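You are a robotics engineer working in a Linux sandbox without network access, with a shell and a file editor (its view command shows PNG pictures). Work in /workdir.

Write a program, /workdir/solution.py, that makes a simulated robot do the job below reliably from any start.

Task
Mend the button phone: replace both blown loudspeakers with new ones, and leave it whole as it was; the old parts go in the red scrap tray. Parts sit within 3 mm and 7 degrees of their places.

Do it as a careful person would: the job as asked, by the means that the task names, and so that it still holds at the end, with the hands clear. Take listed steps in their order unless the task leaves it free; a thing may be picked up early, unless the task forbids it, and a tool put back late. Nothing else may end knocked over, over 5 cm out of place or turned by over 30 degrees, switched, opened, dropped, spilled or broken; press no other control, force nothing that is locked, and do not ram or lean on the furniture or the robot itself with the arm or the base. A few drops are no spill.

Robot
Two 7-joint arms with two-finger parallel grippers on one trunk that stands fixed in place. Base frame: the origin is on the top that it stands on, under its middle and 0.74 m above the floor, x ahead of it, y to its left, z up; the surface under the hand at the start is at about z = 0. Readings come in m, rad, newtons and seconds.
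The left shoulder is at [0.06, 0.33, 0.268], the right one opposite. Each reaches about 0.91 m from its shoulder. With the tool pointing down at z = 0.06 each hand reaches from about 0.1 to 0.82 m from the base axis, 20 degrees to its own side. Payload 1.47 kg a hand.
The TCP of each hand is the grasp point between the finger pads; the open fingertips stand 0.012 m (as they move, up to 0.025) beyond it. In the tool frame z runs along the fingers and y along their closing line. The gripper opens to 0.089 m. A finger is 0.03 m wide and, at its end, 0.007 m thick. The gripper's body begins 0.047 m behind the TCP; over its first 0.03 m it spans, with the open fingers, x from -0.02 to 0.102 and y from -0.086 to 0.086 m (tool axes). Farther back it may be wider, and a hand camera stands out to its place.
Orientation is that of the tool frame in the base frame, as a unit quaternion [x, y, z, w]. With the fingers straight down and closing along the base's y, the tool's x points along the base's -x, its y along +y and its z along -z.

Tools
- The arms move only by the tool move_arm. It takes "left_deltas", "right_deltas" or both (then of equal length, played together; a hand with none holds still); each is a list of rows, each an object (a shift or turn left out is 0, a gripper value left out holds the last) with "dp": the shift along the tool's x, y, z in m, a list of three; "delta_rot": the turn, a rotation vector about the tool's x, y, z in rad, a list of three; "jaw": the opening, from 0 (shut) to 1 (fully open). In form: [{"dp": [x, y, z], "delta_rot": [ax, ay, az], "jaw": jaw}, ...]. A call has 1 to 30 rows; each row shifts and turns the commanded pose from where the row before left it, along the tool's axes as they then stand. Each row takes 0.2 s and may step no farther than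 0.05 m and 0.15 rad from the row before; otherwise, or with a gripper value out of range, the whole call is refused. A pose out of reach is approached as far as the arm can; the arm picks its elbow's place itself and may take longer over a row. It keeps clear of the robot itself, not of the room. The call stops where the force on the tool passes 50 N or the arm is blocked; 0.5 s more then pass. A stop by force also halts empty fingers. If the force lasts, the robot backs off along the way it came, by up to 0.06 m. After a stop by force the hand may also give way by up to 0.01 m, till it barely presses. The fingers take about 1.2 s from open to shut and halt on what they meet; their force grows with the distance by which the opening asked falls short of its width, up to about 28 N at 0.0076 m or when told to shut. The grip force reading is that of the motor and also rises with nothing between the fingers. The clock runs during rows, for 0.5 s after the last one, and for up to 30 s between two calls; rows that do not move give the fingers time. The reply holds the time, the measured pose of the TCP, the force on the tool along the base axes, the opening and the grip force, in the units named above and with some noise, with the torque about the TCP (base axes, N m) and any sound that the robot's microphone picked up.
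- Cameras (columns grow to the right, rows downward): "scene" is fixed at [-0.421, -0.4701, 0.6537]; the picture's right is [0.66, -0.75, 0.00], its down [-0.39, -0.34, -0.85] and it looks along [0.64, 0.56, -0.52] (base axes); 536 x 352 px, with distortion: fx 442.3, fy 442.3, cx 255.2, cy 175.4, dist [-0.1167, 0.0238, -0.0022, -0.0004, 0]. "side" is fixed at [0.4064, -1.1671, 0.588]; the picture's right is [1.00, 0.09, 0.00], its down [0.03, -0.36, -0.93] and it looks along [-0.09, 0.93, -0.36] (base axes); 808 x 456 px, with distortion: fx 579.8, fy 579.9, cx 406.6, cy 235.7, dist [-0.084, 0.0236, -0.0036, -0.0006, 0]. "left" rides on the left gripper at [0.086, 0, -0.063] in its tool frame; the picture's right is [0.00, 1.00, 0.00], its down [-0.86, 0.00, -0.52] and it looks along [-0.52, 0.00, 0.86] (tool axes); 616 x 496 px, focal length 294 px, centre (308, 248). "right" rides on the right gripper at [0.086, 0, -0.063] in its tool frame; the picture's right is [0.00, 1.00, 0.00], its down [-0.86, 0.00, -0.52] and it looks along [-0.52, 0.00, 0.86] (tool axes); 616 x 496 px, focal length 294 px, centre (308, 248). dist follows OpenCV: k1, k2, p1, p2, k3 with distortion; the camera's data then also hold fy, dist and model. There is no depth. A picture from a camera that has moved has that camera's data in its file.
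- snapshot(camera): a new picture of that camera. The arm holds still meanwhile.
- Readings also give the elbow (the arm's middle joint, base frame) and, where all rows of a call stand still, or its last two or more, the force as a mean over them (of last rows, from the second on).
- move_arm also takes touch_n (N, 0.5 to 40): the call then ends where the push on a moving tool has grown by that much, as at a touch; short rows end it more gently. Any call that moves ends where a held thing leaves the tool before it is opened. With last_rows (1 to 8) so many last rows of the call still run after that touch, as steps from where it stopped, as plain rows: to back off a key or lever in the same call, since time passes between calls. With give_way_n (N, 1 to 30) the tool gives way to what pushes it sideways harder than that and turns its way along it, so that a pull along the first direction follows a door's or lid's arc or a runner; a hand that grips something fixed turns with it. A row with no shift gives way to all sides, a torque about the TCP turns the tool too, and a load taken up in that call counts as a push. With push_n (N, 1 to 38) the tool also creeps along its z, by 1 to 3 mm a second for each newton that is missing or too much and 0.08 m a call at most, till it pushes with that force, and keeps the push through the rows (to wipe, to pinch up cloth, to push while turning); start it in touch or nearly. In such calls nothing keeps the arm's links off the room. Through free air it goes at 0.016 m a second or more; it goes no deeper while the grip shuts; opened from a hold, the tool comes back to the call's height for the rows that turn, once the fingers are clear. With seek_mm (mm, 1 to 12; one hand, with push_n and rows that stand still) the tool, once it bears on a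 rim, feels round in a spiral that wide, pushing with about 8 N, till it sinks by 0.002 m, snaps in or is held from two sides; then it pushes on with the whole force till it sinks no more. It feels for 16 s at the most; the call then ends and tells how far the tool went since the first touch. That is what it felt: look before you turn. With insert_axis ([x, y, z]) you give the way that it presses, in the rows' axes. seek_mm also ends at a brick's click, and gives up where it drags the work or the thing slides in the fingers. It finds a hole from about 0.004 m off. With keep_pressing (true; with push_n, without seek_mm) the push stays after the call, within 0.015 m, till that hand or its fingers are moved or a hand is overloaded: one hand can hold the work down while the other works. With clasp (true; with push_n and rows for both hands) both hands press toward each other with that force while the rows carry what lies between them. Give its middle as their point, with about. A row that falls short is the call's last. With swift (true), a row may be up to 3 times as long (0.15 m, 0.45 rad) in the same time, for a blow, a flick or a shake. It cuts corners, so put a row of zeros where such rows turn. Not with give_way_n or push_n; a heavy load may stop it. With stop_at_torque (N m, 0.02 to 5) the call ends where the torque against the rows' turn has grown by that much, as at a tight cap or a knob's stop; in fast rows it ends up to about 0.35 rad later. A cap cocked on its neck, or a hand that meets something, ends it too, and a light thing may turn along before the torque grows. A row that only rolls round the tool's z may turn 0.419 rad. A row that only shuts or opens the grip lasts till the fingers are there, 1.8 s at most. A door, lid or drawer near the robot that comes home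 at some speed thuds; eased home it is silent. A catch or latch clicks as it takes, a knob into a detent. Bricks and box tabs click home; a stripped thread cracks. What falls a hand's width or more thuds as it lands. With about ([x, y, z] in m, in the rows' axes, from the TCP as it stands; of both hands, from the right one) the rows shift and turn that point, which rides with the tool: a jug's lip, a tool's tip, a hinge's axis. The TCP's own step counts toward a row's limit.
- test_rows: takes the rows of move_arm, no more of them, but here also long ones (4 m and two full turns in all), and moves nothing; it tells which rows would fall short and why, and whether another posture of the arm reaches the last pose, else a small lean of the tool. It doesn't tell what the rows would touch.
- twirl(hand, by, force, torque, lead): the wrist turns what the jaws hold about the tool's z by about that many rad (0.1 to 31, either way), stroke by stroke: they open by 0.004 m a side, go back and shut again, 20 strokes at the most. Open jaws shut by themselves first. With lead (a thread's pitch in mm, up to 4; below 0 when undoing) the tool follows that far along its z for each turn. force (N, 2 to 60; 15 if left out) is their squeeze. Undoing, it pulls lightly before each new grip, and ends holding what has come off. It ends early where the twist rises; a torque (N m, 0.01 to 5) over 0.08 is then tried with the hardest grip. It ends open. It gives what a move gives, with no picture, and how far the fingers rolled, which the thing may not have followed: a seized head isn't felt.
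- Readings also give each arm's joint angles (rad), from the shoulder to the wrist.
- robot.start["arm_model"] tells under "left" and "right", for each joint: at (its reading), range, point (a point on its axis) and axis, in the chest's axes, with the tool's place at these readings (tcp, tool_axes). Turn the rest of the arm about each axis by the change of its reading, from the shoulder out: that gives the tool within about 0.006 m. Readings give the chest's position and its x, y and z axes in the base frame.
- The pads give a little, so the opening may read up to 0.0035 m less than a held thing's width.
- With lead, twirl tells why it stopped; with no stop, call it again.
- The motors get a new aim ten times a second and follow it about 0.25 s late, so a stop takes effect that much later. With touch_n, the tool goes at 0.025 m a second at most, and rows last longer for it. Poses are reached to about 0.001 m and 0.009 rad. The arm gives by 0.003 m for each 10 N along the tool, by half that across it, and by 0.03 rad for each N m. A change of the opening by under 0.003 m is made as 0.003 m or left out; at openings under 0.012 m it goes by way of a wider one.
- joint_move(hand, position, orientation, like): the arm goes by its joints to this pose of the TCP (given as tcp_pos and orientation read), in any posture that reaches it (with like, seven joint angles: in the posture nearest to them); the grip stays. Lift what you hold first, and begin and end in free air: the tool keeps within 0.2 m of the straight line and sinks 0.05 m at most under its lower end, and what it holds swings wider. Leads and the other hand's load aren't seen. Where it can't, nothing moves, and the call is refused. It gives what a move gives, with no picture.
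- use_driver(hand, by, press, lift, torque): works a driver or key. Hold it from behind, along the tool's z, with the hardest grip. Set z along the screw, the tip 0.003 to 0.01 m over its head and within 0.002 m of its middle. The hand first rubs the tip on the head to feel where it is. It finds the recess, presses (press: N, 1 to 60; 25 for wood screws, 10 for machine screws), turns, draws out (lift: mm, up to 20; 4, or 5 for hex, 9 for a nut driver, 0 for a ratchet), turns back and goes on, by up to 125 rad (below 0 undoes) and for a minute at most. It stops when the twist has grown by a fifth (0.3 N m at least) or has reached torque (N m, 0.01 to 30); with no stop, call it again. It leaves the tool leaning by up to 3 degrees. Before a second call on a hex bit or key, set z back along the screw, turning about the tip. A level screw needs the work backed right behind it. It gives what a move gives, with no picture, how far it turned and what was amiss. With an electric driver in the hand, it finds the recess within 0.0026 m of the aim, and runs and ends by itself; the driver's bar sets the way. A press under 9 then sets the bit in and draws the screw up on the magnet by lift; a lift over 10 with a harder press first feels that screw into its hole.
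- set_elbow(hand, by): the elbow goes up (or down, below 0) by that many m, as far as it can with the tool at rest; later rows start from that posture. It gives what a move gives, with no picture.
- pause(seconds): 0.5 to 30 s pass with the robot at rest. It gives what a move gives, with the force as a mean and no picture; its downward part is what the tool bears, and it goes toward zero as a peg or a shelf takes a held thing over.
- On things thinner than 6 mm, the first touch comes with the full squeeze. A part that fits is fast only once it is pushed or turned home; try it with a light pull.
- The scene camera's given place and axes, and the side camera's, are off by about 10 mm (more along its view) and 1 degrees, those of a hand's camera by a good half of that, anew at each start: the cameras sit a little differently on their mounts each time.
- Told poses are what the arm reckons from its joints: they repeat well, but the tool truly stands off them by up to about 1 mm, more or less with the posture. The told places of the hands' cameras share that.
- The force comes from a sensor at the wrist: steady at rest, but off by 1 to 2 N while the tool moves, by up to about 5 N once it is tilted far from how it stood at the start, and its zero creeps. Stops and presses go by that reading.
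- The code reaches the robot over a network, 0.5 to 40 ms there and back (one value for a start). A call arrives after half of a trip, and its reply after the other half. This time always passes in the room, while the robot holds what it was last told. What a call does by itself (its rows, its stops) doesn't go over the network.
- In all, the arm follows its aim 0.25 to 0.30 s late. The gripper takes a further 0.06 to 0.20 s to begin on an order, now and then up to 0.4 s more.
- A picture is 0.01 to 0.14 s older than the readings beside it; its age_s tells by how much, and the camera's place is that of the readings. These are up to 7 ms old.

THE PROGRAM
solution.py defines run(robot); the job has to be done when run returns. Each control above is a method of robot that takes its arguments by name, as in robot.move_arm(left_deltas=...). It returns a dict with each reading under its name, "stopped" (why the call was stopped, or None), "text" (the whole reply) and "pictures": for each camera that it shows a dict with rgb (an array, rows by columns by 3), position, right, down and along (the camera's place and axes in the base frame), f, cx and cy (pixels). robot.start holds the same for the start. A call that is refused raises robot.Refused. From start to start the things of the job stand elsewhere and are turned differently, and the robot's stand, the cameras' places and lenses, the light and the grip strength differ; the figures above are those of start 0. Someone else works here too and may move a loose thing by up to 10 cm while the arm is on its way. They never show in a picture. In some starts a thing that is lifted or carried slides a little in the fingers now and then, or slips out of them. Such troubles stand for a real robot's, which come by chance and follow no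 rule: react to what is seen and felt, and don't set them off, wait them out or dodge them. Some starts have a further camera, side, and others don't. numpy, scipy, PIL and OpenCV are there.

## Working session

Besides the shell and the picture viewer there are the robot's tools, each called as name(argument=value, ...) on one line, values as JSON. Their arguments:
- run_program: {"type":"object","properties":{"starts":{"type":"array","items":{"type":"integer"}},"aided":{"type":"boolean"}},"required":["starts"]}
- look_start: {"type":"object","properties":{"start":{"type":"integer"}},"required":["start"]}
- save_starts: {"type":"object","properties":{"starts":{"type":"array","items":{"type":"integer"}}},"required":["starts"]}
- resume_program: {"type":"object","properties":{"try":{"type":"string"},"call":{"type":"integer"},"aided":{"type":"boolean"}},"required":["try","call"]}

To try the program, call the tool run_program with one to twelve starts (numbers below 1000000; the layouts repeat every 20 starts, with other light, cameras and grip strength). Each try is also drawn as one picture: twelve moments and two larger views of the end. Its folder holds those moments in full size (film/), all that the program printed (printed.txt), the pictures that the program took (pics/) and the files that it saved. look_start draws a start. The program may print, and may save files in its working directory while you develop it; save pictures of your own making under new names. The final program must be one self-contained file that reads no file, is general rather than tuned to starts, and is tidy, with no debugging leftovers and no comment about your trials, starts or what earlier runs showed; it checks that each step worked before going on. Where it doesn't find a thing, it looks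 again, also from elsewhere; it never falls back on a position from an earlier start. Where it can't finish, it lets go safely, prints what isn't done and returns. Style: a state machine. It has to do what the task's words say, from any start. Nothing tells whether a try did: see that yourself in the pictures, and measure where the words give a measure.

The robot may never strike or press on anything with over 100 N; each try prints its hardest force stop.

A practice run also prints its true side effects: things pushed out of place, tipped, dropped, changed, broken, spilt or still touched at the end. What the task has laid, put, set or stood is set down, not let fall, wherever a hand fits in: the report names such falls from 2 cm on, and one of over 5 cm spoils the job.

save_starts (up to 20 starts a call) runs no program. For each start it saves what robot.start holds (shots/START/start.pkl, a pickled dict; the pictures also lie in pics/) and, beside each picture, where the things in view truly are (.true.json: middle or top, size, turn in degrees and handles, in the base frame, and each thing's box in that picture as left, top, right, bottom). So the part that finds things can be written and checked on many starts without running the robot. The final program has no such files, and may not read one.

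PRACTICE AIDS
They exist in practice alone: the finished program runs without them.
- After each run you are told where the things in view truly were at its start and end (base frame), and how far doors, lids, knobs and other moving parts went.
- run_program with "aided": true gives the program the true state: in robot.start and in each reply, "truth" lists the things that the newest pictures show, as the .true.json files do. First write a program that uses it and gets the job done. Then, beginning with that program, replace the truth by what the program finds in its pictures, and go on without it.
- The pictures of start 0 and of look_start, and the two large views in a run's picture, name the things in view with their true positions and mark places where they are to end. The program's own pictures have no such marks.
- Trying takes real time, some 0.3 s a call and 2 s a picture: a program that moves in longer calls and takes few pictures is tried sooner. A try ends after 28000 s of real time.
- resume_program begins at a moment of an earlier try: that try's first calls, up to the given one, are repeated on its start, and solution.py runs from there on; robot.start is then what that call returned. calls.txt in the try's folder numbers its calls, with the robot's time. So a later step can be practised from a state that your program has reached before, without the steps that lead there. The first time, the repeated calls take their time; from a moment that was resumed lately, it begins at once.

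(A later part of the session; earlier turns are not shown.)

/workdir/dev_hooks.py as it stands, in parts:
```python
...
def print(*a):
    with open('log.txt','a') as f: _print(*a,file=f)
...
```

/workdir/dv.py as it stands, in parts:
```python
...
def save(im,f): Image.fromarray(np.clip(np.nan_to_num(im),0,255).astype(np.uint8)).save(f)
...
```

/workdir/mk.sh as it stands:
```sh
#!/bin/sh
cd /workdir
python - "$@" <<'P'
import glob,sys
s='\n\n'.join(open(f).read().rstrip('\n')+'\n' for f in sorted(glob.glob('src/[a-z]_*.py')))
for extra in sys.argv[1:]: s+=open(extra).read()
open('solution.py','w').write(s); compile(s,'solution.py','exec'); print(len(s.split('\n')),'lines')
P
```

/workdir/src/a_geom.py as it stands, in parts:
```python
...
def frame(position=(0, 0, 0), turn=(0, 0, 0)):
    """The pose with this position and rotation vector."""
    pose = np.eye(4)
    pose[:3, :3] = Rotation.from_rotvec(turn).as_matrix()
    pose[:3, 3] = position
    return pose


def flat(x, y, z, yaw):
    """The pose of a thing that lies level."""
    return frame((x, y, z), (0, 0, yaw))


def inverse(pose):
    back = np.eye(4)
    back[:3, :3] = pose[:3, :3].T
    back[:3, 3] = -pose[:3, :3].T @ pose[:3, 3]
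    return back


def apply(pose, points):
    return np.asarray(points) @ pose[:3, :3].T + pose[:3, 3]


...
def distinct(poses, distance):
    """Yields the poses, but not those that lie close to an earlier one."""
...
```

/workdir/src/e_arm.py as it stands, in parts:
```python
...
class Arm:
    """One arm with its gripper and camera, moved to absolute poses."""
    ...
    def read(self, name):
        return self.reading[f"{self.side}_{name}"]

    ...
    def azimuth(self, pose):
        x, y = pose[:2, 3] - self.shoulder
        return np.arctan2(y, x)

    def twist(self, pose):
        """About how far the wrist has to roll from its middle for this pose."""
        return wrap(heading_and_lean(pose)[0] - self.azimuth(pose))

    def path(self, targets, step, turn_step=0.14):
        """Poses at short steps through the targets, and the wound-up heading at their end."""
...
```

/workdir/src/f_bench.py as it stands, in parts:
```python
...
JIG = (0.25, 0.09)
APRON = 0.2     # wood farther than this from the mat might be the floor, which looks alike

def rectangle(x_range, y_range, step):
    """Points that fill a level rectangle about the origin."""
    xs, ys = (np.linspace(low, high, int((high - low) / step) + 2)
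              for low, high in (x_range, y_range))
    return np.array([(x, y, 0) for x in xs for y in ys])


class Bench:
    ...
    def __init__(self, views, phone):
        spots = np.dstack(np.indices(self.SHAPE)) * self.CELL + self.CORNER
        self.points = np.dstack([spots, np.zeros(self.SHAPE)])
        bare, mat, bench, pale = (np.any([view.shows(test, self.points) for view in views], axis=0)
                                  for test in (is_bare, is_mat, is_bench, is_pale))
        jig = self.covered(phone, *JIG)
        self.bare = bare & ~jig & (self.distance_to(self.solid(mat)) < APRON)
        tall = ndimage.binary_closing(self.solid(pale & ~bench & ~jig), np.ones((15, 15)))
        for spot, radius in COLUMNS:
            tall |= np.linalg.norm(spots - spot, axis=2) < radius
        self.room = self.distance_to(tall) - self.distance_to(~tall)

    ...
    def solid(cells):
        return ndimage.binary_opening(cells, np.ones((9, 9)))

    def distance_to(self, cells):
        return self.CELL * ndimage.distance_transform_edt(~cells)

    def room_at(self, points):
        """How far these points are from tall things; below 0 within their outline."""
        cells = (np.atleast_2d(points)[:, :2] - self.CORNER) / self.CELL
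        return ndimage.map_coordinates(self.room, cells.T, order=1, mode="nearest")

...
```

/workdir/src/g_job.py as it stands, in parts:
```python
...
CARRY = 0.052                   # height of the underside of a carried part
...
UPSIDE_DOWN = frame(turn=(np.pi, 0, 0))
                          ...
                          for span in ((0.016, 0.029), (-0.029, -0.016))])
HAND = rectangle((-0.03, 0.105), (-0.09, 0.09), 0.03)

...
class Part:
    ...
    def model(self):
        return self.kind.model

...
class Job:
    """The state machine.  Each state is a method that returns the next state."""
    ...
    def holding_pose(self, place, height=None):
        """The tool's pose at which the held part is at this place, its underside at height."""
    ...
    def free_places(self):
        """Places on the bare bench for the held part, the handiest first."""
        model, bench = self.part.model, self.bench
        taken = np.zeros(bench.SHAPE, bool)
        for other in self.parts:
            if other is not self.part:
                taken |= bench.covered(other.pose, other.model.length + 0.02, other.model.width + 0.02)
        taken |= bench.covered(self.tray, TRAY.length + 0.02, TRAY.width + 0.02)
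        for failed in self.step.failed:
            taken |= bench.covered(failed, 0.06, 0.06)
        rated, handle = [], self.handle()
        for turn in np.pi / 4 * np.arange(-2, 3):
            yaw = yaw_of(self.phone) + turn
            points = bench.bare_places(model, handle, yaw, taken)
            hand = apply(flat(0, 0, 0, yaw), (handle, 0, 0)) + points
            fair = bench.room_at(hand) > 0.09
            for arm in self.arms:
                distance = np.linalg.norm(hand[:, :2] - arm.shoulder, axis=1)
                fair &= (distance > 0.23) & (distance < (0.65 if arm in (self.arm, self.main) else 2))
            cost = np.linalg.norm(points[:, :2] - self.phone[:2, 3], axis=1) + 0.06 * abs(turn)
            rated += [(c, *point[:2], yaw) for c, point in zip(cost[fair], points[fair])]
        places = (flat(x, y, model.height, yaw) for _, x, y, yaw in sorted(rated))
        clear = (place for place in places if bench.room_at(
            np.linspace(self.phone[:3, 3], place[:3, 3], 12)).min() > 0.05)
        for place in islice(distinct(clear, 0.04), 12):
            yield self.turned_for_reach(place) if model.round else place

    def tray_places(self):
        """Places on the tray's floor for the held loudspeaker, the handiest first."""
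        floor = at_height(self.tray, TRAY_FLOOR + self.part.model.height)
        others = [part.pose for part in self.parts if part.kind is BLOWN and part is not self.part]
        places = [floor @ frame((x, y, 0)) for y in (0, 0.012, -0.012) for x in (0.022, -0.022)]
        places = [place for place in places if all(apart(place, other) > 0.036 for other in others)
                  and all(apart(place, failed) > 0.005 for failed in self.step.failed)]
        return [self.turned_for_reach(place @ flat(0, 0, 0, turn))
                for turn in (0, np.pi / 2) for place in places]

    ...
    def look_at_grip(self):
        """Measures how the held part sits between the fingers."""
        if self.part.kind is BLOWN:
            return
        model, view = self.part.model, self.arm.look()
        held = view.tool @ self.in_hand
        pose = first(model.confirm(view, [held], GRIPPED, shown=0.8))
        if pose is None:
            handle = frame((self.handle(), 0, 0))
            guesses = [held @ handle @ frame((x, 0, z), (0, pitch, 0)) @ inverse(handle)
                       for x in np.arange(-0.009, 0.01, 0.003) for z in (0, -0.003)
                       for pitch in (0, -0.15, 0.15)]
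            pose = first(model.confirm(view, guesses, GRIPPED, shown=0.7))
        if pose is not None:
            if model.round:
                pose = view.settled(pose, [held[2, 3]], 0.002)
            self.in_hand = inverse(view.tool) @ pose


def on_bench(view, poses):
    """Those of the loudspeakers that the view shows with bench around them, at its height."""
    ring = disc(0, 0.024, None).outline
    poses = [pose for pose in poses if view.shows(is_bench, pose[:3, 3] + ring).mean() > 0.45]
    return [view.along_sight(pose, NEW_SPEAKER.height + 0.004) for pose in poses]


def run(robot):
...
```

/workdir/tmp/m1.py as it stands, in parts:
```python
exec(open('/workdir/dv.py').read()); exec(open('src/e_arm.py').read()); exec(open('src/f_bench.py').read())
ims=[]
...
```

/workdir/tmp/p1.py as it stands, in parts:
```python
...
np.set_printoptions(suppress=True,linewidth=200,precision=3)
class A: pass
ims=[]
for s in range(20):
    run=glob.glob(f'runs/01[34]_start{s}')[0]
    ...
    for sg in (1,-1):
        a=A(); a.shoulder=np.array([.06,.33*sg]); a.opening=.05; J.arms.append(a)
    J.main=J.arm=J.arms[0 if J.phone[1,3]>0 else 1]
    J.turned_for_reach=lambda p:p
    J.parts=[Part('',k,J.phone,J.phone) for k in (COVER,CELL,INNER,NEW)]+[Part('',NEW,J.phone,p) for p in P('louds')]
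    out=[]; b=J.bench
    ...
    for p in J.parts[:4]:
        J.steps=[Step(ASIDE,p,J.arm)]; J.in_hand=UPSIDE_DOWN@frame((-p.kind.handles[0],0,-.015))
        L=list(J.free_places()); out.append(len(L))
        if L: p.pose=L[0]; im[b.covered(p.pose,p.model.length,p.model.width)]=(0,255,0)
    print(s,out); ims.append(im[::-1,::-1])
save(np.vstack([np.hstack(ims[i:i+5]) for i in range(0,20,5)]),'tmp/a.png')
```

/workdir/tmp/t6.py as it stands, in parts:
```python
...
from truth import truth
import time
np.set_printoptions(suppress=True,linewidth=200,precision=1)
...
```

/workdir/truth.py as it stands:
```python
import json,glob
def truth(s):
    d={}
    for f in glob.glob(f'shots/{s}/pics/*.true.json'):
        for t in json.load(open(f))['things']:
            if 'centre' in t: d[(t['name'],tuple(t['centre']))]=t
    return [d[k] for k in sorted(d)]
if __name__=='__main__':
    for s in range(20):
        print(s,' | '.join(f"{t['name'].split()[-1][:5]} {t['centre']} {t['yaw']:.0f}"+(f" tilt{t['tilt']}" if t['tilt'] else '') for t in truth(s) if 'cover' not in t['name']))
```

View /workdir/tmp/a.png

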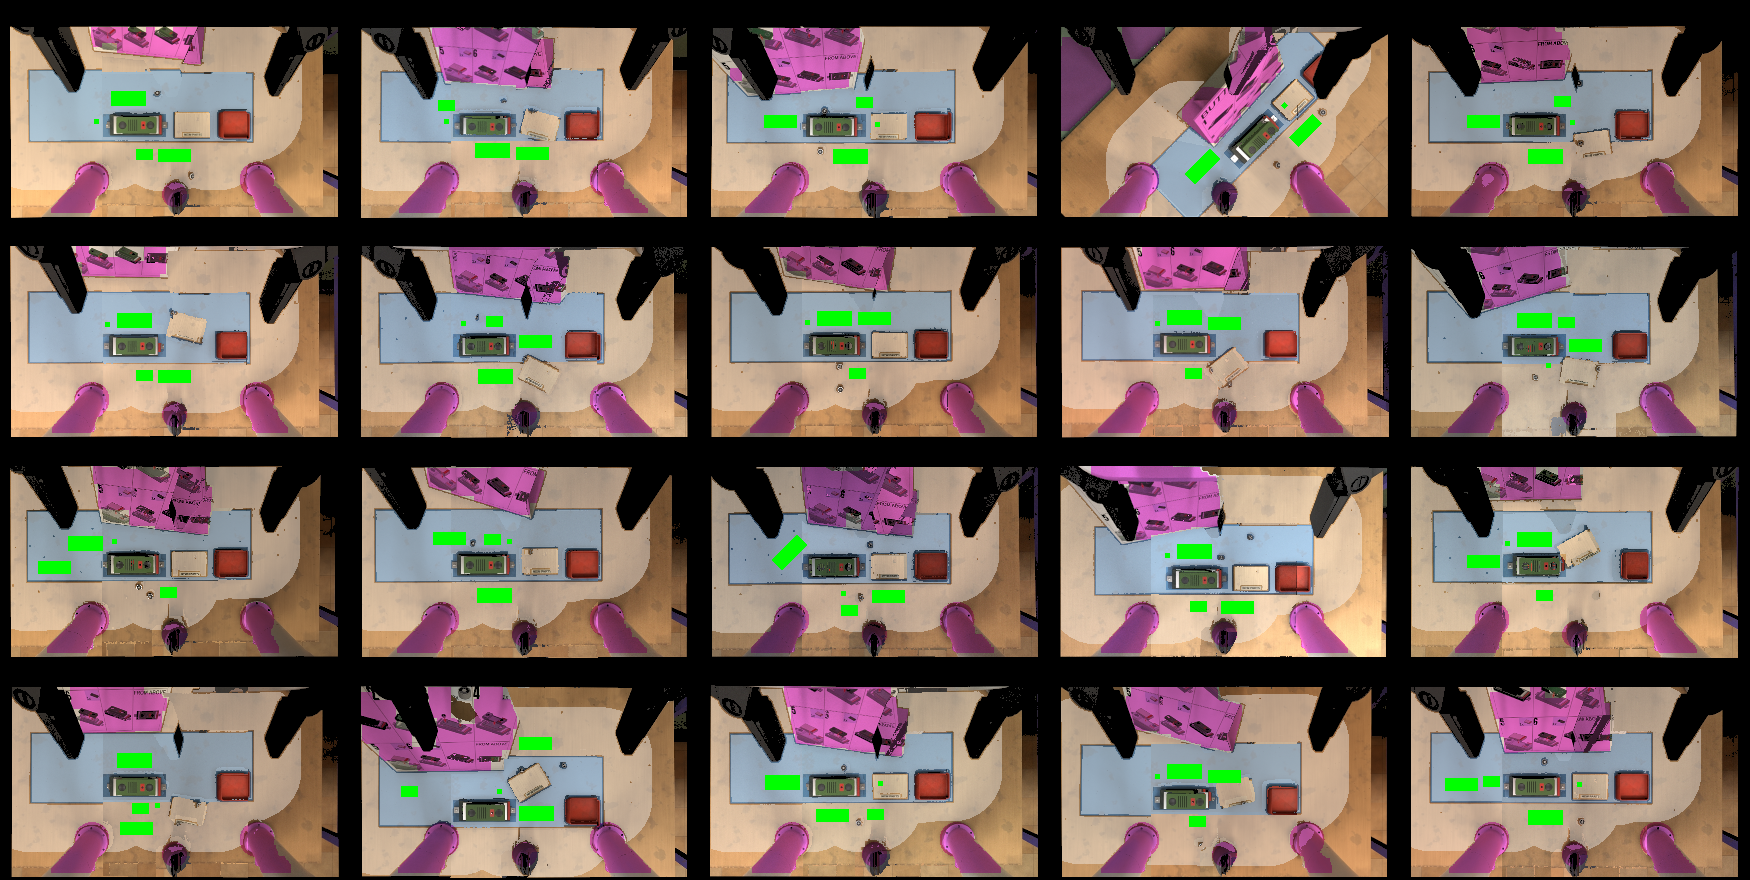

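```bash
cd /workdir && python - <<'E'
def sub(f,a,b):
    s=open(f).read(); assert s.count(a)==1,(f,a,s.count(a)); open(f,'w').write(s.replace(a,b))
def between(f,a,b,new):
    s=open(f).read(); i=s.index(a); j=s.index(b,i) if b else len(s); open(f,'w').write(s[:i]+new+s[j:])
g='src/g_job.py'
between(g,"        clear = (place for place in places if bench.room_at(","    def tray_places",'''        if model.round:
            places = map(self.turned_for_reach, places)
        clear = (place for place in places if self.way_is_clear(self.holding_pose(place, CARRY)))
        return islice(distinct(clear, 0.04), 12)

    def way_is_clear(self, target):
        """Whether the hand stays off tall things on its straight way, or gets no closer to them."""
        room = [self.bench.room_at(apply(pose, HAND)).min()
                for pose in self.arm.path([target], 0.04, 0.4)[0]]
        return room[-1] > 0 and min(room) > min(room[0], 0) - 0.015

''')
sub(g,"HAND = rectangle((-0.03, 0.105), (-0.09, 0.09), 0.03)","HAND = np.vstack([rectangle((-0.03, 0.04), (-0.086, 0.086), 0.03),\n                  rectangle((0.04, 0.11), (-0.05, 0.05), 0.03)])")
s=open('tmp/p1.py').read()
s=s.replace("a=A(); a.shoulder","a=Arm.__new__(Arm); a.reading={'left_grip_width':.05}; a.side='left'; a.shoulder").replace(" a.opening=.05;","")
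s=s.replace("    J.turned_for_reach=lambda p:p\n","")
s=s.replace("J.in_hand=UPSIDE_DOWN@frame((-p.kind.handles[0],0,-.015))","g=J.phone@frame((p.kind.handles[0],0,.015))@UPSIDE_DOWN; g=min((g,g@flat(0,0,0,np.pi)),key=lambda g:abs(J.arm.twist(g))); J.in_hand=inverse(g)@J.phone; J.arm.aim=g; J.arm.heading=J.arm.azimuth(g)+J.arm.twist(g); t0=time.time()")
s=s.replace("out.append(len(L))","out.append((len(L),round(time.time()-t0,1)))").replace("class A: pass","import time")
open('tmp/p1.py','w').write(s)
E
./mk.sh dev_hooks.py; python tmp/p1.py
```

```text
1406 lines
0 [(12, 0.3), (12, 0.3), (12, 0.3), (12, 0.3)]
1 [(12, 0.3), (12, 0.5), (12, 0.7), (12, 0.6)]
2 [(12, 0.3), (12, 0.3), (12, 0.3), (12, 0.4)]
3 [(0, 0.1), (0, 0.3), (1, 0.1), (7, 1.0)]
4 [(12, 0.4), (12, 0.5), (12, 0.4), (12, 1.0)]
5 [(12, 0.3), (12, 0.5), (12, 0.3), (12, 0.3)]
6 [(11, 0.5), (12, 0.5), (12, 0.3), (12, 1.2)]
7 [(12, 0.3), (12, 0.6), (12, 0.4), (12, 0.6)]
8 [(12, 0.3), (12, 0.3), (12, 0.4), (12, 0.7)]
9 [(12, 0.4), (12, 0.3), (12, 0.4), (12, 0.5)]
10 [(9, 0.5), (12, 0.9), (5, 0.1), (12, 0.4)]
11 [(12, 0.2), (12, 0.4), (12, 0.4), (12, 0.4)]
12 [(5, 0.2), (12, 1.2), (5, 0.1), (12, 0.7)]
13 [(12, 0.7), (12, 0.3), (12, 0.4), (12, 0.7)]
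14 [(12, 0.4), (12, 0.6), (11, 0.4), (12, 0.6)]
15 [(12, 0.3), (12, 0.4), (12, 0.4), (12, 0.4)]
16 [(10, 1.0), (12, 0.8), (10, 0.8), (12, 0.6)]
17 [(12, 0.5), (12, 1.1), (7, 0.4), (12, 0.7)]
18 [(12, 0.3), (12, 0.4), (12, 0.4), (12, 0.5)]
19 [(12, 0.9), (12, 1.0), (7, 0.7), (12, 1.6)]
```

```bash
cd /workdir && cat > tmp/p2.py <<'E'
s=open('tmp/p1.py').read()
s=s.replace("for s in range(20):","for s in (3,):").replace("J.steps=[Step","w=Job.way_is_clear; J.way_is_clear=lambda t:(print(t[:2,3],np.array([b.room_at(apply(p,HAND)).min() for p in J.arm.path([t],.04,.4)[0]])) if np.random.rand()<.05 else 0) or w(J,t); J.steps=[Step")
s=s.replace("save(np.vstack([np.hstack(ims[i:i+5]) for i in range(0,20,5)]),'tmp/a.png')","save(cv2.resize(ims[0],None,fx=4,fy=4,interpolation=0),'tmp/a.png')")
exec(s)
E
python tmp/p2.py | head -40
```

```text
[0.12 0.1 ] [ 0.009 -0.006 -0.017 -0.029 -0.032 -0.01   0.01   0.022]
[0.112 0.104] [ 0.009 -0.005 -0.016 -0.027 -0.031 -0.004  0.008  0.019]
[0.112 0.088] [ 0.009 -0.01  -0.018 -0.023 -0.018 -0.015  0.01 ]
[0.128 0.108] [ 0.009 -0.011 -0.022 -0.033 -0.033 -0.029 -0.022  0.007]
[0.1   0.096] [ 0.009 -0.004 -0.017 -0.02  -0.019 -0.03  -0.023 -0.005]
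[0.124 0.1  ] [ 0.009 -0.016 -0.03  -0.034 -0.033 -0.025 -0.004]
[0.116 0.104] [ 0.009 -0.006 -0.022 -0.026 -0.01  -0.018 -0.012  0.006]
[0.112 0.092] [ 0.009 -0.013 -0.026 -0.027 -0.024 -0.021  0.007]
[0.116 0.096] [ 0.009 -0.009 -0.014  0.009 -0.007 -0.013 -0.009]
[0.108 0.092] [ 0.009 -0.007 -0.011  0.008 -0.012 -0.02  -0.017]
[0.112 0.096] [ 0.009 -0.011 -0.024 -0.029 -0.026 -0.027 -0.018  0.007]
[0.12 0.1 ] [ 0.009 -0.008 -0.022 -0.013  0.007 -0.006 -0.009 -0.004]
[0.124 0.104] [ 0.009 -0.008 -0.023 -0.013  0.009 -0.003 -0.005  0.   ]
[0.108 0.104] [ 0.009 -0.007 -0.019 -0.009 -0.004 -0.015 -0.016 -0.011]
[0.28  0.256] [ 0.009 -0.025 -0.055 -0.083 -0.084 -0.063 -0.04  -0.019  0.005  0.027  0.043]
[0.288 0.276] [ 0.009 -0.027 -0.058 -0.089 -0.082 -0.058 -0.035 -0.014  0.011  0.035  0.047]
[0.292 0.276] [ 0.009 -0.027 -0.059 -0.09  -0.083 -0.06  -0.037 -0.016  0.009  0.032  0.051]
[ 0.596 -0.308] [ 0.009  0.003 -0.013 -0.022 -0.028 -0.029 -0.041 -0.053 -0.045 -0.031 -0.015  0.01 ]
[0.292 0.26 ] [ 0.009 -0.031 -0.065 -0.085 -0.091 -0.085 -0.078 -0.057 -0.04  -0.02   0.01 ]
[0.296 0.268] [ 0.009 -0.027 -0.062 -0.067 -0.062 -0.067 -0.076 -0.076 -0.05  -0.025  0.011]
[0.3   0.272] [ 0.009 -0.032 -0.068 -0.089 -0.088 -0.091 -0.076 -0.055 -0.031 -0.007  0.022]
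[ 0.291 -0.359] [0.015 0.038 0.058 0.068 0.07  0.078 0.095]
[0.121 0.104] [ 0.015  0.001 -0.018 -0.033 -0.037 -0.057 -0.046 -0.033 -0.024]
[0.113 0.081] [ 0.015  0.004 -0.006 -0.042 -0.039 -0.055 -0.029 -0.028 -0.028 -0.016 -0.022 -0.02  -0.023]
[0.121 0.093] [ 0.015  0.002 -0.009 -0.045 -0.044 -0.061 -0.036 -0.03  -0.038 -0.007 -0.018 -0.011 -0.009]
[0.113 0.105] [ 0.015  0.    -0.01  -0.046 -0.044 -0.061 -0.037 -0.032 -0.03  -0.005 -0.02  -0.012 -0.006]
[0.109 0.105] [ 0.015  0.    -0.01  -0.045 -0.043 -0.059 -0.036 -0.031 -0.028 -0.006 -0.023 -0.015 -0.009]
[0.279 0.257] [ 0.015 -0.019 -0.047 -0.077 -0.09  -0.094 -0.096 -0.096 -0.094 -0.079 -0.054 -0.028]
[0.295 0.261] [ 0.015 -0.02  -0.049 -0.081 -0.088 -0.09  -0.089 -0.086 -0.087 -0.08  -0.051 -0.019]
[ 0.368 -0.252] [ 0.009  0.005 -0.016 -0.018 -0.011 -0.022  0.006  0.018  0.019]
[0.112 0.084] [ 0.009 -0.006 -0.015 -0.022 -0.022 -0.006  0.005]
[0.108 0.1  ] [ 0.009 -0.005 -0.015 -0.025 -0.029 -0.004  0.003  0.013]
[0.116 0.08 ] [ 0.009 -0.01  -0.017 -0.027 -0.024 -0.016  0.006]
[ 0.364 -0.252] [ 0.009  0.006 -0.008 -0.02  -0.01  -0.009]
[0.12  0.104] [ 0.009 -0.01  -0.02  -0.03  -0.03  -0.026 -0.019  0.009]
[ 0.372 -0.248] [ 0.009  0.005 -0.011 -0.024 -0.013 -0.014]
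[ 0.372 -0.252] [ 0.009  0.006 -0.007  0.001 -0.024 -0.011 -0.011]
[0.1 0.1] [ 0.009 -0.012 -0.019 -0.03  -0.031 -0.032 -0.026 -0.006]
[ 0.392 -0.268] [ 0.009  0.005 -0.007 -0.01  -0.024 -0.018 -0.013]
[ 0.396 -0.268] [ 0.009  0.005 -0.008 -0.011 -0.024 -0.021 -0.015]Exception ignored on flushing sys.stdout:
BrokenPipeError: [Errno 32] Broken pipe
```

View /workdir/tmp/a.png

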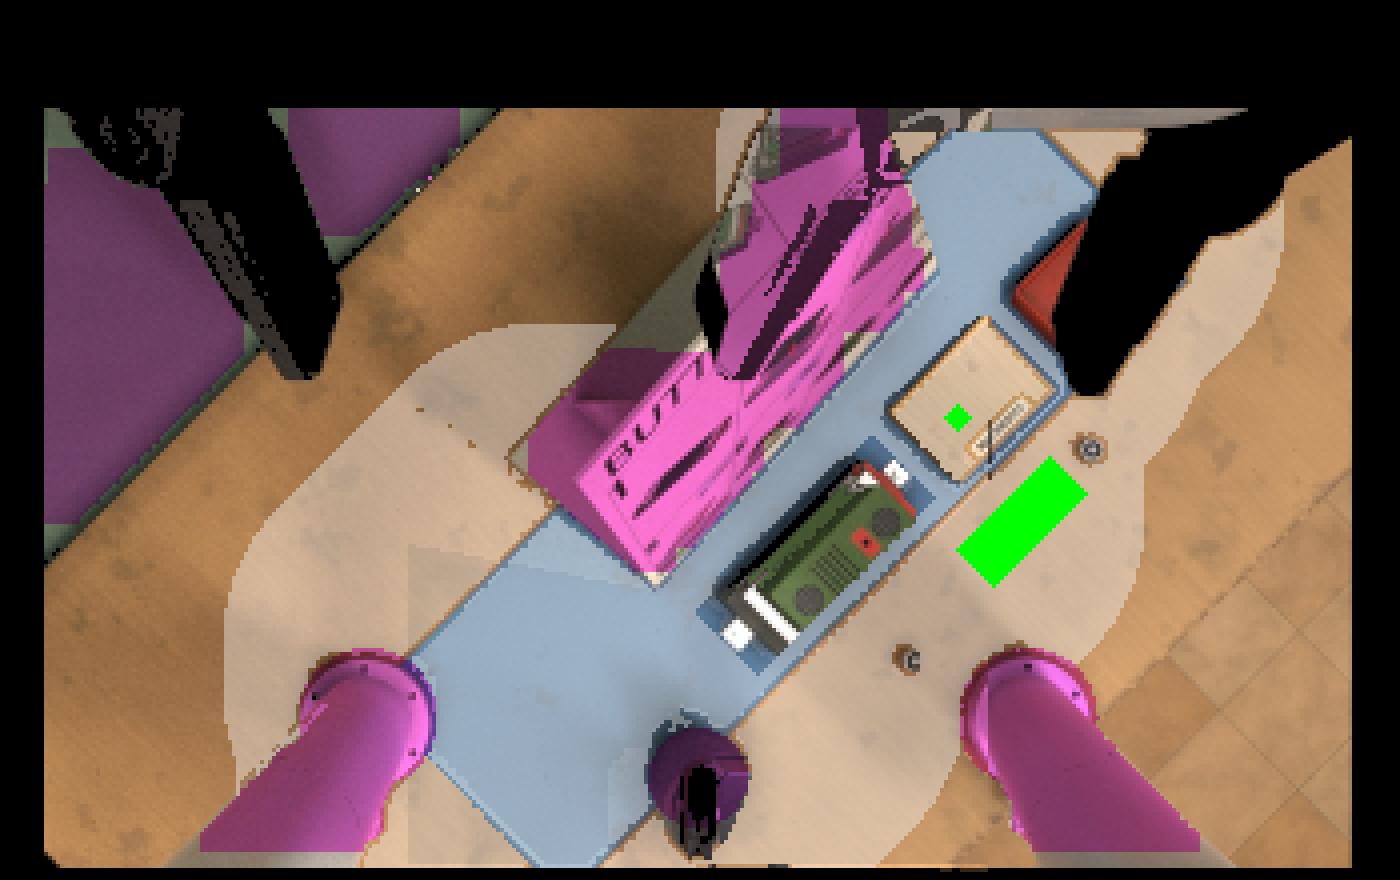

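```bash
cd /workdir && python - <<'E'
def sub(f,a,b):
    s=open(f).read(); assert s.count(a)==1,(f,a,s.count(a)); open(f,'w').write(s.replace(a,b))
fb='src/f_bench.py'
sub(fb,"(self.distance_to(self.solid(mat)) < APRON)","(self.distance_to(self.hull(self.solid(mat))) < APRON)")
sub(fb,'''    def distance_to''','''    def hull(self, cells):
        corners = cv2.convexHull(np.argwhere(cells)[:, ::-1].astype(np.int32))
        return cv2.fillConvexPoly(np.zeros(self.SHAPE, np.uint8), corners, 1) > 0

    def distance_to''')
sub(fb,"APRON = 0.2 ","APRON = 0.21")
E
./mk.sh dev_hooks.py; python tmp/p1.py
```

```text
1410 lines
0 [(12, 0.3), (12, 0.3), (12, 0.3), (12, 0.3)]
1 [(12, 0.3), (12, 0.5), (12, 0.7), (12, 0.7)]
2 [(12, 0.3), (12, 0.4), (12, 0.4), (12, 0.4)]
3 [(0, 0.1), (2, 0.4), (2, 0.1), (7, 1.5)]
4 [(12, 0.5), (12, 0.5), (12, 0.4), (12, 1.1)]
5 [(12, 0.3), (12, 0.6), (12, 0.4), (12, 0.3)]
6 [(12, 0.5), (12, 0.5), (12, 0.3), (12, 1.2)]
7 [(12, 0.3), (12, 0.6), (12, 0.4), (12, 0.5)]
8 [(12, 0.3), (12, 0.3), (12, 0.4), (12, 0.7)]
9 [(12, 0.4), (12, 0.3), (12, 0.4), (12, 0.5)]
10 [(11, 0.7), (12, 1.1), (8, 0.2), (12, 0.5)]
11 [(12, 0.3), (12, 0.5), (12, 0.4), (12, 0.4)]
12 [(6, 0.3), (12, 1.4), (5, 0.2), (12, 0.8)]
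13 [(12, 0.8), (12, 0.3), (12, 0.3), (12, 0.7)]
14 [(12, 0.4), (12, 0.6), (12, 0.3), (12, 0.7)]
15 [(12, 0.3), (12, 0.4), (12, 0.4), (12, 0.5)]
16 [(10, 1.2), (12, 0.8), (11, 0.9), (12, 0.5)]
17 [(12, 0.6), (12, 1.2), (9, 0.5), (12, 0.6)]
18 [(12, 0.3), (12, 0.4), (12, 0.3), (12, 0.4)]
19 [(12, 0.8), (12, 1.0), (10, 0.7), (12, 1.5)]
```

View /workdir/tmp/a.png

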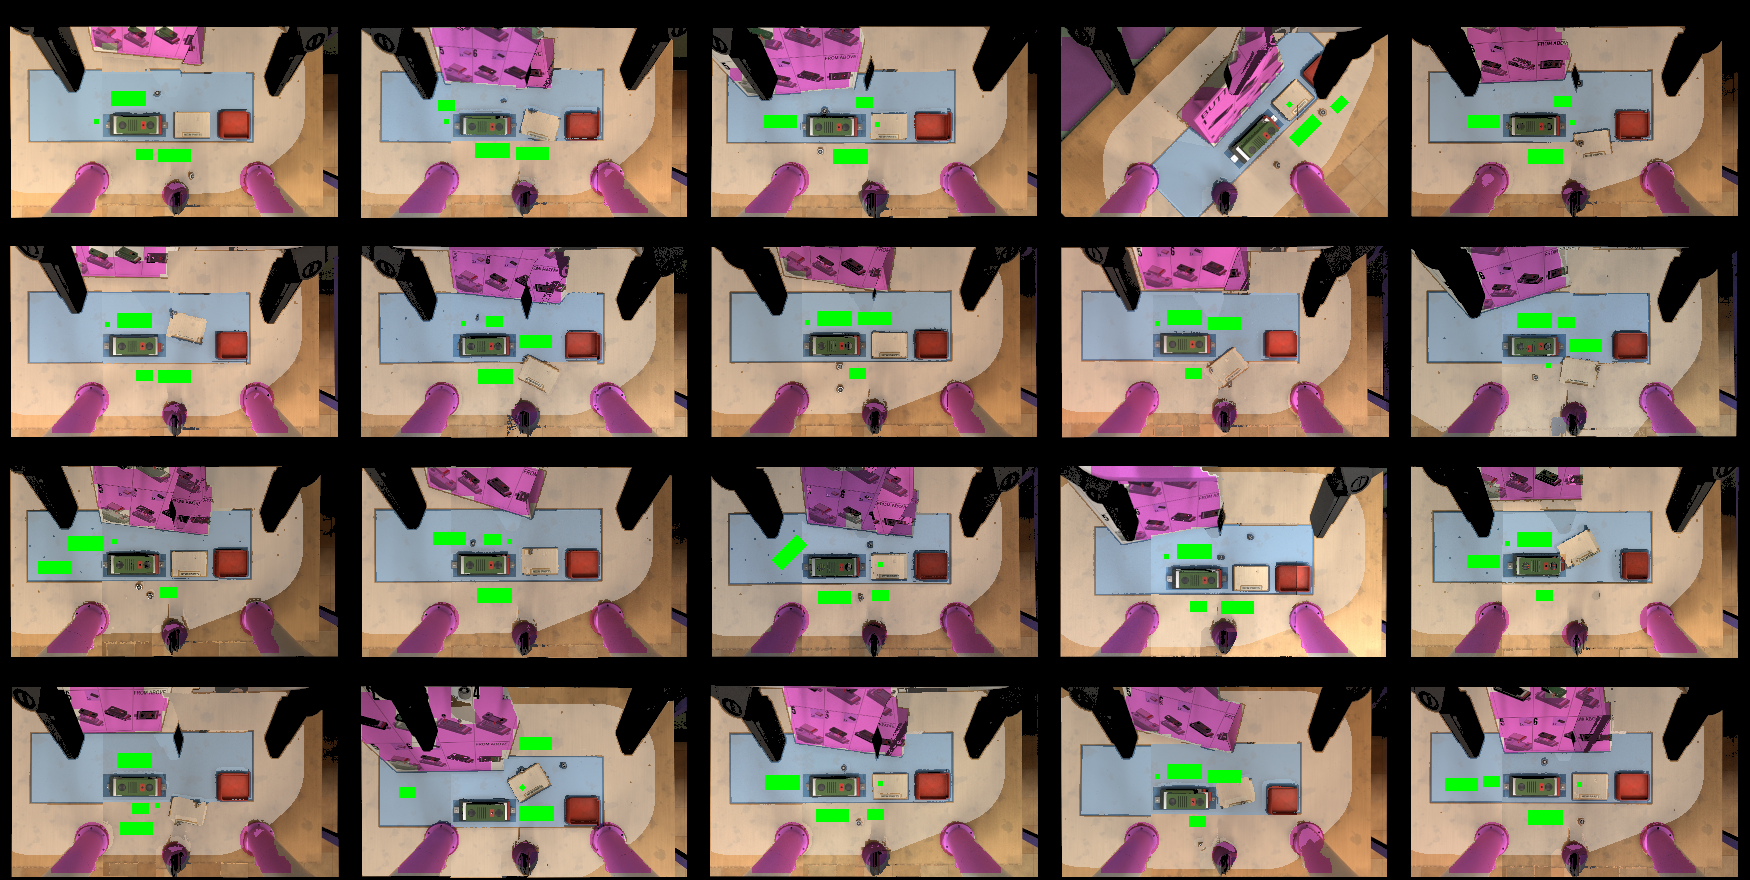

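```bash
cd /workdir && python - <<'E'
def sub(f,a,b):
    s=open(f).read(); assert s.count(a)==1,(f,a,s.count(a)); open(f,'w').write(s.replace(a,b))
fb='src/f_bench.py'
sub(fb,"self.hull(self.solid(mat))","self.hull(mat)")
sub(fb,'''        corners = cv2.convexHull(np.argwhere(cells)[:, ::-1].astype(np.int32))
''','''        """The convex hull of the largest patch of these cells."""
        patches = ndimage.label(cells)[0]
        largest = patches == np.bincount(patches[cells], minlength=1).argmax()
        corners = cv2.convexHull(np.argwhere(largest)[:, ::-1].astype(np.int32))
''')
sub('src/g_job.py',"(distance > 0.23)","(distance > 0.215)")
E
./mk.sh dev_hooks.py; python tmp/p1.py | tr '\n' ' '
```

```text
1413 lines
0 [(12, 0.3), (12, 0.3), (12, 0.3), (12, 0.3)] 1 [(12, 0.4), (12, 0.5), (12, 0.7), (12, 0.8)] 2 [(12, 0.4), (12, 0.4), (12, 0.3), (12, 0.4)] 3 [(6, 0.4), (8, 1.5), (3, 0.3), (8, 1.6)] 4 [(12, 0.6), (12, 0.4), (12, 0.4), (12, 0.6)] 5 [(12, 0.3), (12, 0.5), (12, 0.3), (12, 0.4)] 6 [(12, 0.6), (12, 0.5), (12, 0.3), (12, 1.0)] 7 [(12, 0.3), (12, 0.4), (12, 0.3), (12, 0.6)] 8 [(12, 0.3), (12, 0.3), (12, 0.4), (12, 0.6)] 9 [(12, 0.4), (12, 0.3), (12, 0.4), (12, 0.4)] 10 [(12, 0.8), (12, 1.1), (10, 0.3), (12, 0.5)] 11 [(12, 0.2), (12, 0.3), (12, 0.4), (12, 0.4)] 12 [(7, 0.4), (12, 0.8), (7, 0.3), (12, 0.9)] 13 [(12, 0.6), (12, 0.5), (12, 0.3), (12, 0.7)] 14 [(12, 0.4), (12, 0.6), (12, 0.3), (12, 0.4)] 15 [(12, 0.3), (12, 0.4), (12, 0.4), (12, 0.4)] 16 [(12, 0.8), (12, 0.6), (11, 0.8), (12, 0.5)] 17 [(12, 0.4), (12, 0.6), (12, 0.6), (12, 0.4)] 18 [(12, 0.3), (12, 0.3), (12, 0.4), (12, 0.4)] 19 [(12, 0.9), (12, 1.1), (12, 0.7), (12, 0.8)] 
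```

run_program(starts=[3,5,16,8,2,19], aided=true)

```text
start 3: the program ran to its end; ended at 209 s after 150 calls; force stops 0; side effects: fx speaker0 is still touched; picture: runs/018_start3/film.png
truly, at the start (base frame, m): new loudspeaker middle [0.119, -0.209, 0.005], turned 42.0 degrees; new loudspeaker middle [0.332, -0.394, 0.005], turned -124.0 degrees; button phone body middle [0.223, -0.117, 0.024], turned -45.0 degrees; green back cover middle [0.223, -0.117, 0.038], turned -45.0 degrees; red scrap tray top [0.495, -0.389, 0.004], turned -45.0 degrees; button phone leaflet middle [0.413, -0.024, 0.133], turned -42.0 degrees; spares board middle [0.378, -0.272, 0.004], turned -45.0 degrees; red scrap tray middle [0.495, -0.389, 0.013], turned -45.0 degrees
truly, at the end (base frame, m): new loudspeaker middle [0.125, -0.198, 0.224], turned 22.0 degrees; new loudspeaker middle [0.332, -0.394, 0.005], turned -124.0 degrees; thick phone battery middle [-0.035, -0.136, 0.006], turned 0.0 degrees; button phone body middle [0.223, -0.117, 0.024], turned -45.0 degrees; grey inner cover middle [0.399, -0.468, 0.007], turned -45.0 degrees; green back cover middle [0.252, -0.427, 0.008], turned -45.0 degrees; blown loudspeaker middle [0.52, -0.403, 0.009], turned 135.0 degrees; blown loudspeaker middle [0.482, -0.37, 0.009], turned -45.0 degrees; red scrap tray top [0.495, -0.389, 0.004], turned -45.0 degrees; spares board middle [0.378, -0.272, 0.004], turned -45.0 degrees; button phone leaflet middle [0.413, -0.024, 0.133], turned -42.0 degrees
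real 489s; done 5; ['trouble: the right hand did not arrive (out of reach)', 'trouble: the right hand did not arrive (out of reach)', 'trouble: the right hand did not arrive (out of reach)', 'trouble: the right hand did not arrive (out of reach)', 'trouble: the right hand did not arrive (out of reach)', 'trouble: the right hand did not arrive (out of reach)', 'trouble: the right hand did not arrive (out of reach)', 'trouble: the right hand did not arrive (out of reach)', 'NOT DONE: fit the new loudspeaker', 'NOT DONE: fit the new loudspeaker', 'NOT DONE: fit the inner cover', 'NOT DONE: fit the battery']

start 5: the program ran to its end; ended at 314 s after 239 calls; force stops 0; side effects: none; picture: runs/018_start5/film.png
truly, at the start (base frame, m): new loudspeaker middle [0.403, 0.01, 0.011], turned -7.0 degrees; new loudspeaker middle [0.294, -0.106, 0.013], turned -173.0 degrees; button phone body middle [0.275, 0.16, 0.024], turned -90.0 degrees; green back cover middle [0.275, 0.16, 0.038], turned -90.0 degrees; red scrap tray top [0.275, -0.225, 0.004], turned -90.0 degrees; button phone leaflet middle [0.644, 0.233, 0.133], turned -91.0 degrees; spares board middle [0.348, -0.052, 0.004], turned -105.0 degrees; red scrap tray middle [0.275, -0.225, 0.013], turned -90.0 degrees
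truly, at the end (base frame, m): new loudspeaker middle [0.275, 0.209, 0.033], turned 12.0 degrees; new loudspeaker middle [0.275, 0.11, 0.033], turned 170.0 degrees; button phone body middle [0.275, 0.16, 0.024], turned -90.0 degrees; green back cover middle [0.275, 0.16, 0.038], turned -90.0 degrees; blown loudspeaker middle [0.28, -0.248, 0.009], turned -90.0 degrees; blown loudspeaker middle [0.28, -0.204, 0.009], turned -90.0 degrees; red scrap tray top [0.275, -0.225, 0.004], turned -90.0 degrees; spares board middle [0.348, -0.052, 0.004], turned -105.0 degrees; button phone leaflet middle [0.644, 0.233, 0.133], turned -91.0 degrees
real 720s; done 11; []

start 16: the program ran to its end; ended at 115 s after 70 calls; force stops 0; side effects: none; picture: runs/018_start16/film.png
truly, at the start (base frame, m): new loudspeaker middle [0.333, 0.015, 0.01], turned -157.0 degrees; new loudspeaker middle [0.353, -0.153, 0.005], turned 105.0 degrees; button phone body middle [0.175, 0.16, 0.024], turned -90.0 degrees; green back cover middle [0.175, 0.16, 0.038], turned -90.0 degrees; red scrap tray top [0.175, -0.225, 0.004], turned -90.0 degrees; button phone leaflet middle [0.426, 0.297, 0.133], turned -89.0 degrees; spares board middle [0.286, -0.017, 0.004], turned -60.0 degrees; red scrap tray middle [0.175, -0.225, 0.013], turned -90.0 degrees
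truly, at the end (base frame, m): new loudspeaker middle [0.333, 0.015, 0.01], turned -157.0 degrees; new loudspeaker middle [0.353, -0.153, 0.005], turned 105.0 degrees; thick phone battery middle [0.175, 0.16, 0.036], turned -90.0 degrees; button phone body middle [0.175, 0.16, 0.024], turned -90.0 degrees; grey inner cover middle [0.175, 0.16, 0.035], turned -90.0 degrees; green back cover middle [0.166, 0.491, 0.008], turned 2.0 degrees; red scrap tray top [0.175, -0.225, 0.004], turned -90.0 degrees; button phone leaflet middle [0.426, 0.297, 0.133], turned -89.0 degrees; mug middle [0.59, -0.46, 0.048], turned 50.0 degrees
real 277s; done 0; ['trouble: the back cover found no ground to stand on', 'trouble: the back cover found no ground to stand on', 'trouble: the left hand did not arrive (stopped in row 15 (left hand): the held thing left ', 'trouble: there is no room for the back cover', 'trouble: there is no room for the back cover', 'trouble: there is no room for the back cover', 'trouble: there is no room for the back cover', 'trouble: there is no room for the back cover', 'NOT DONE: lay aside the back cover', 'NOT DONE: lay aside the battery', 'NOT DONE: lay aside the inner cover', 'NOT DONE: scrap the blown loudspeaker']

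start 8: the program ran to its end; ended at 329 s after 243 calls; force stops 0; side effects: none; picture: runs/018_start8/film.png
truly, at the start (base frame, m): new loudspeaker middle [0.175, 0.051, 0.013], turned -42.0 degrees; new loudspeaker middle [0.117, -0.017, 0.01], turned 176.0 degrees; button phone body middle [0.275, 0.16, 0.024], turned -90.0 degrees; green back cover middle [0.275, 0.16, 0.038], turned -90.0 degrees; red scrap tray top [0.275, -0.225, 0.004], turned -90.0 degrees; button phone leaflet middle [0.597, 0.113, 0.133], turned -88.0 degrees; red scrap tray middle [0.275, -0.225, 0.013], turned -90.0 degrees; spares board middle [0.185, -0.014, 0.004], turned -53.0 degrees
truly, at the end (base frame, m): button phone body middle [0.275, 0.16, 0.024], turned -90.0 degrees; green back cover middle [0.275, 0.16, 0.038], turned -90.0 degrees; blown loudspeaker middle [0.281, -0.25, 0.009], turned -90.0 degrees; blown loudspeaker middle [0.281, -0.203, 0.009], turned -90.0 degrees; red scrap tray top [0.275, -0.225, 0.004], turned -90.0 degrees; spares board middle [0.185, -0.014, 0.004], turned -53.0 degrees; button phone leaflet middle [0.597, 0.113, 0.133], turned -88.0 degrees
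real 779s; done 11; []

start 2: the program ran to its end; ended at 455 s after 385 calls; force stops 0; side effects: none; picture: runs/018_start2/film.png
truly, at the start (base frame, m): new loudspeaker middle [0.177, 0.205, 0.005], turned -161.0 degrees; new loudspeaker middle [0.337, 0.189, 0.005], turned -98.0 degrees; button phone body middle [0.275, 0.16, 0.024], turned -90.0 degrees; green back cover middle [0.275, 0.16, 0.038], turned -90.0 degrees; red scrap tray top [0.275, -0.225, 0.004], turned -90.0 degrees; spares board middle [0.275, -0.06, 0.004], turned -90.0 degrees; button phone leaflet middle [0.507, 0.29, 0.133], turned -86.0 degrees; red scrap tray middle [0.275, -0.225, 0.013], turned -90.0 degrees
truly, at the end (base frame, m): new loudspeaker middle [0.276, 0.024, 0.005], turned 11.0 degrees; new loudspeaker middle [0.337, 0.189, 0.005], turned -98.0 degrees; thick phone battery middle [0.364, 0.044, 0.006], turned -90.0 degrees; button phone body middle [0.275, 0.16, 0.024], turned -90.0 degrees; grey inner cover middle [0.277, 0.376, 0.007], turned -90.0 degrees; green back cover middle [0.152, 0.108, 0.008], turned -90.0 degrees; red scrap tray top [0.275, -0.225, 0.004], turned -90.0 degrees; spares board middle [0.275, -0.061, 0.004], turned -90.0 degrees; red scrap tray middle [0.275, -0.225, 0.013], turned -90.0 degrees; button phone leaflet middle [0.507, 0.29, 0.133], turned -86.0 degrees
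real 1042s; done 16; ['trouble: the fingers missed the new loudspeaker', 'trouble: the fingers met something beside the new loudspeaker', 'trouble: the fingers met something beside the new loudspeaker', 'trouble: the fingers met something beside the new loudspeaker', 'trouble: the fingers met something beside the new loudspeaker', 'trouble: the fingers met something beside the new loudspeaker', 'trouble: the fingers missed the new loudspeaker', 'trouble: the fingers missed the new loudspeaker', 'NOT DONE: fit the new loudspeaker', 'NOT DONE: fit the new loudspeaker', 'NOT DONE: fit the inner cover', 'NOT DONE: fit the battery']

start 19: the program ran to its end; ended at 295 s after 226 calls; force stops 0; side effects: none; picture: runs/018_start19/film.png
truly, at the start (base frame, m): new loudspeaker middle [0.372, 0.121, 0.005], turned 83.0 degrees; new loudspeaker middle [0.138, -0.026, 0.005], turned -32.0 degrees; button phone body middle [0.275, 0.16, 0.024], turned -90.0 degrees; green back cover middle [0.275, 0.16, 0.038], turned -90.0 degrees; red scrap tray top [0.275, -0.225, 0.004], turned -90.0 degrees; button phone leaflet middle [0.51, 0.07, 0.133], turned -89.0 degrees; spares board middle [0.275, -0.06, 0.004], turned -90.0 degrees; red scrap tray middle [0.275, -0.225, 0.013], turned -90.0 degrees
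truly, at the end (base frame, m): new loudspeaker middle [0.275, 0.209, 0.033], turned 173.0 degrees; new loudspeaker middle [0.275, 0.111, 0.033], turned -59.0 degrees; button phone body middle [0.275, 0.16, 0.024], turned -90.0 degrees; green back cover middle [0.275, 0.16, 0.038], turned -90.0 degrees; blown loudspeaker middle [0.278, -0.248, 0.009], turned -90.0 degrees; blown loudspeaker middle [0.281, -0.204, 0.009], turned -90.0 degrees; red scrap tray top [0.275, -0.225, 0.004], turned -90.0 degrees; button phone leaflet middle [0.51, 0.07, 0.133], turned -89.0 degrees; spares board middle [0.275, -0.06, 0.004], turned -90.0 degrees
real 673s; done 10; []
```

```bash
cd /workdir; echo ==3; cut -c1-200 runs/018_start3/log.txt | sed -n '/lay_aside battery/,/done/p;/locate new/,$p' | head -60; echo ==16; cut -c1-250 runs/018_start16/log.txt | sed -n '/calibrate/,$p' | head -70
```

```text
==3
85s lay_aside battery right
      look v014 [([-0.036, -0.137, 0.057], 0.0, 0)]
    look_at_grip [  0.2   0.3 -18.4   0.5  -2.1 179.8]
       91.6 {'touch_n': 4}   [ -34.9 -135.6   34.6] [0.2, 0.0, -0.5] 0.0428
       93.8 {'touch_n': 3.0} row 9 (right hand): touch  [ -34.9 -135.5   29. ] [0.2, -0.2, 0.6] 0.0428
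    set_down [ -36.  -136.    11.     0.     0.    -0.2]
done: lay aside the battery
180s locate new loudspeaker right
      no reach right [ 122.  -205.3   33.7] 30 0.0
      no reach right [ 122.  -205.3   33.7] 75 0.0
      no reach right [ 122.  -205.3   33.7] 120 0.0
      look v024 [([0.119, -0.209, 0.005], 42.0, 0), ([0.332, -0.394, 0.005], -124.0, 0)]
    recognise (array([ 118.6, -208.9,   10. ,    0.3,   -0.3,   -1.4]), '', '')
185s grip new loudspeaker right
      no reach right [ 118.6 -208.8   29.7] 30 0.0
      no reach right [ 118.6 -208.8   29.7] 75 0.0
       190.0 {'touch_n': 4}   [ 123.8 -205.3   30.7] [0.2, -0.2, 0.3] 0.0337
       194.8   ['right hand out of reach, approached as far as the arm can: row 7 (row 7: joint 2, 4 at its end (1 is at the shoulder); short by 0.002 m and 0.087 rad)'] [ 122.3 -206.4   84.6] [0.3, -
trouble: the right hand did not arrive (out of reach)
195s recover new loudspeaker right
       195.7   ['right hand out of reach, approached as far as the arm can: row 2 (row 2: joint 2, 4 at its end (1 is at the shoulder); short by 0.003 m and 0.07 rad)'] [ 121.7 -205.3   85.7] [0.1, -0
trouble: the right hand did not arrive (out of reach)
196s recover new loudspeaker right
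       196.7   ['right hand out of reach, approached as far as the arm can: row 2 (row 2: joint 2, 4 at its end (1 is at the shoulder); short by 0.002 m and 0.052 rad)'] [ 122.6 -204.1   86.2] [0.0, -
trouble: the right hand did not arrive (out of reach)
197s recover new loudspeaker right
       197.7   ['right hand out of reach, approached as far as the arm can: row 2 (row 2: joint 2, 4 at its end (1 is at the shoulder); short by 0.002 m and 0.052 rad)'] [ 122.3 -204.    86.3] [0.0, -
trouble: the right hand did not arrive (out of reach)
198s recover new loudspeaker right
trouble: the right hand did not arrive (out of reach)
199s recover new loudspeaker right
trouble: the right hand did not arrive (out of reach)
201s recover new loudspeaker right
trouble: the right hand did not arrive (out of reach)
202s recover new loudspeaker right
trouble: the right hand did not arrive (out of reach)
203s give_up new loudspeaker right
NOT DONE: fit the new loudspeaker
NOT DONE: fit the new loudspeaker
NOT DONE: fit the inner cover
NOT DONE: fit the battery
NOT DONE: fit the back cover
       204.7 {'touch_n': 3.0}  ['right hand out of reach, approached as far as the arm can: row 4 (row 4: joint 2, 4 at its end (1 is at the shoulder); short by 0.003 m and 0.0 rad)'] [ 124.8 -199.6  
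       206.2 {'touch_n': 3.0}  ['right hand out of reach, approached as far as the arm can: row 5 (row 5: joint 2, 4 at its end (1 is at the shoulder); short by 0.004 m and 0.0 rad)'] [ 125.8 -197.9  
207s withdraw new loudspeaker right
==16
    calibrate (array([175.1, 160.3,  51.8,   0. ,   0. , -89.9]), array([ 3. , -0.9, -3.3, -0.1, -0. , -0.1]))
44s locate back cover left
      look v010 [([0.175, 0.16, 0.038], -90.0, 0)]
    recognise (array([175.2, 160.3,  52.1,  -0.1,   0.1, -89.8]), 'home', array([-0. ,  0.2,  0.3, -0.1,  0.1,  0. ]))
46s grip back cover left
       49.1 {'touch_n': 4}   [175.5 159.8  62.5] [-0.1, 0.1, 0.1] 0.0705
       52.3   ['heard: pop'] [174.5 160.5  78.4] [0.1, 0.3, -0.2] 0.0581
54s lay_aside back cover left
      look v011 [([0.164, -0.049, 0.051], -90.0, 0)]
    look_at_grip [  0.1   0.1 -12.1   0.1   0.2   0.1]
       59.6 {'touch_n': 4} row 12 (left hand): touch  [165.2 -48.5  33.7] [-0.2, -0.2, -0.1] 0.0581
trouble: the back cover found no ground to stand on
60s recover back cover left
61s lay_aside back cover left
      look v012 [([0.239, 0.448, 0.052], -90.0, 0)]
    look_at_grip [  0.    0.  -12.1   0.    0.3   0.1]
       69.7 {'touch_n': 4} row 12 (left hand): touch  [239.7 447.7  33.6] [0.3, -0.6, 0.6] 0.0581
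trouble: the back cover found no ground to stand on
70s recover back cover left
71s lay_aside back cover left
       76.4  row 15 (left hand): the held thing left the tool; the commanded pose is now the measured one  [155.4 499.2  78. ] [0.2, -0.5, -0.1] 0.0251
trouble: the left hand did not arrive (stopped in row 15 (left hand): the held thing left the tool; the commanded pose is now the measured one)
76s recover back cover left
77s locate back cover left
      look v013 [([0.166, 0.491, 0.008], 2.0, 0)]
    recognise (array([166.3, 490.9,  21.3,   0. ,   0.1,   2. ]), '', '')
80s grip back cover left
       84.7 {'touch_n': 4}   [166.1 491.3  31.1] [0.1, -0.2, 0.2] 0.0699
89s lay_aside back cover left
trouble: there is no room for the back cover
89s recover back cover left
93s lay_aside back cover left
trouble: there is no room for the back cover
93s recover back cover left
96s lay_aside back cover left
trouble: there is no room for the back cover
96s recover back cover left
100s lay_aside back cover left
trouble: there is no room for the back cover
100s recover back cover left
103s lay_aside back cover left
trouble: there is no room for the back cover
103s give_up back cover left
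NOT DONE: lay aside the back cover
NOT DONE: lay aside the battery
NOT DONE: lay aside the inner cover
NOT DONE: scrap the blown loudspeaker
NOT DONE: scrap the blown loudspeaker
NOT DONE: fit the new loudspeaker
NOT DONE: fit the new loudspeaker
NOT DONE: fit the inner cover
NOT DONE: fit the battery
NOT DONE: fit the back cover
       110.7 {'touch_n': 3.0} row 24 (left hand): touch  [165.9 490.9  31.7] [-0.1, -0.8, 0.8] 0.0581
114s withdraw back cover left
```

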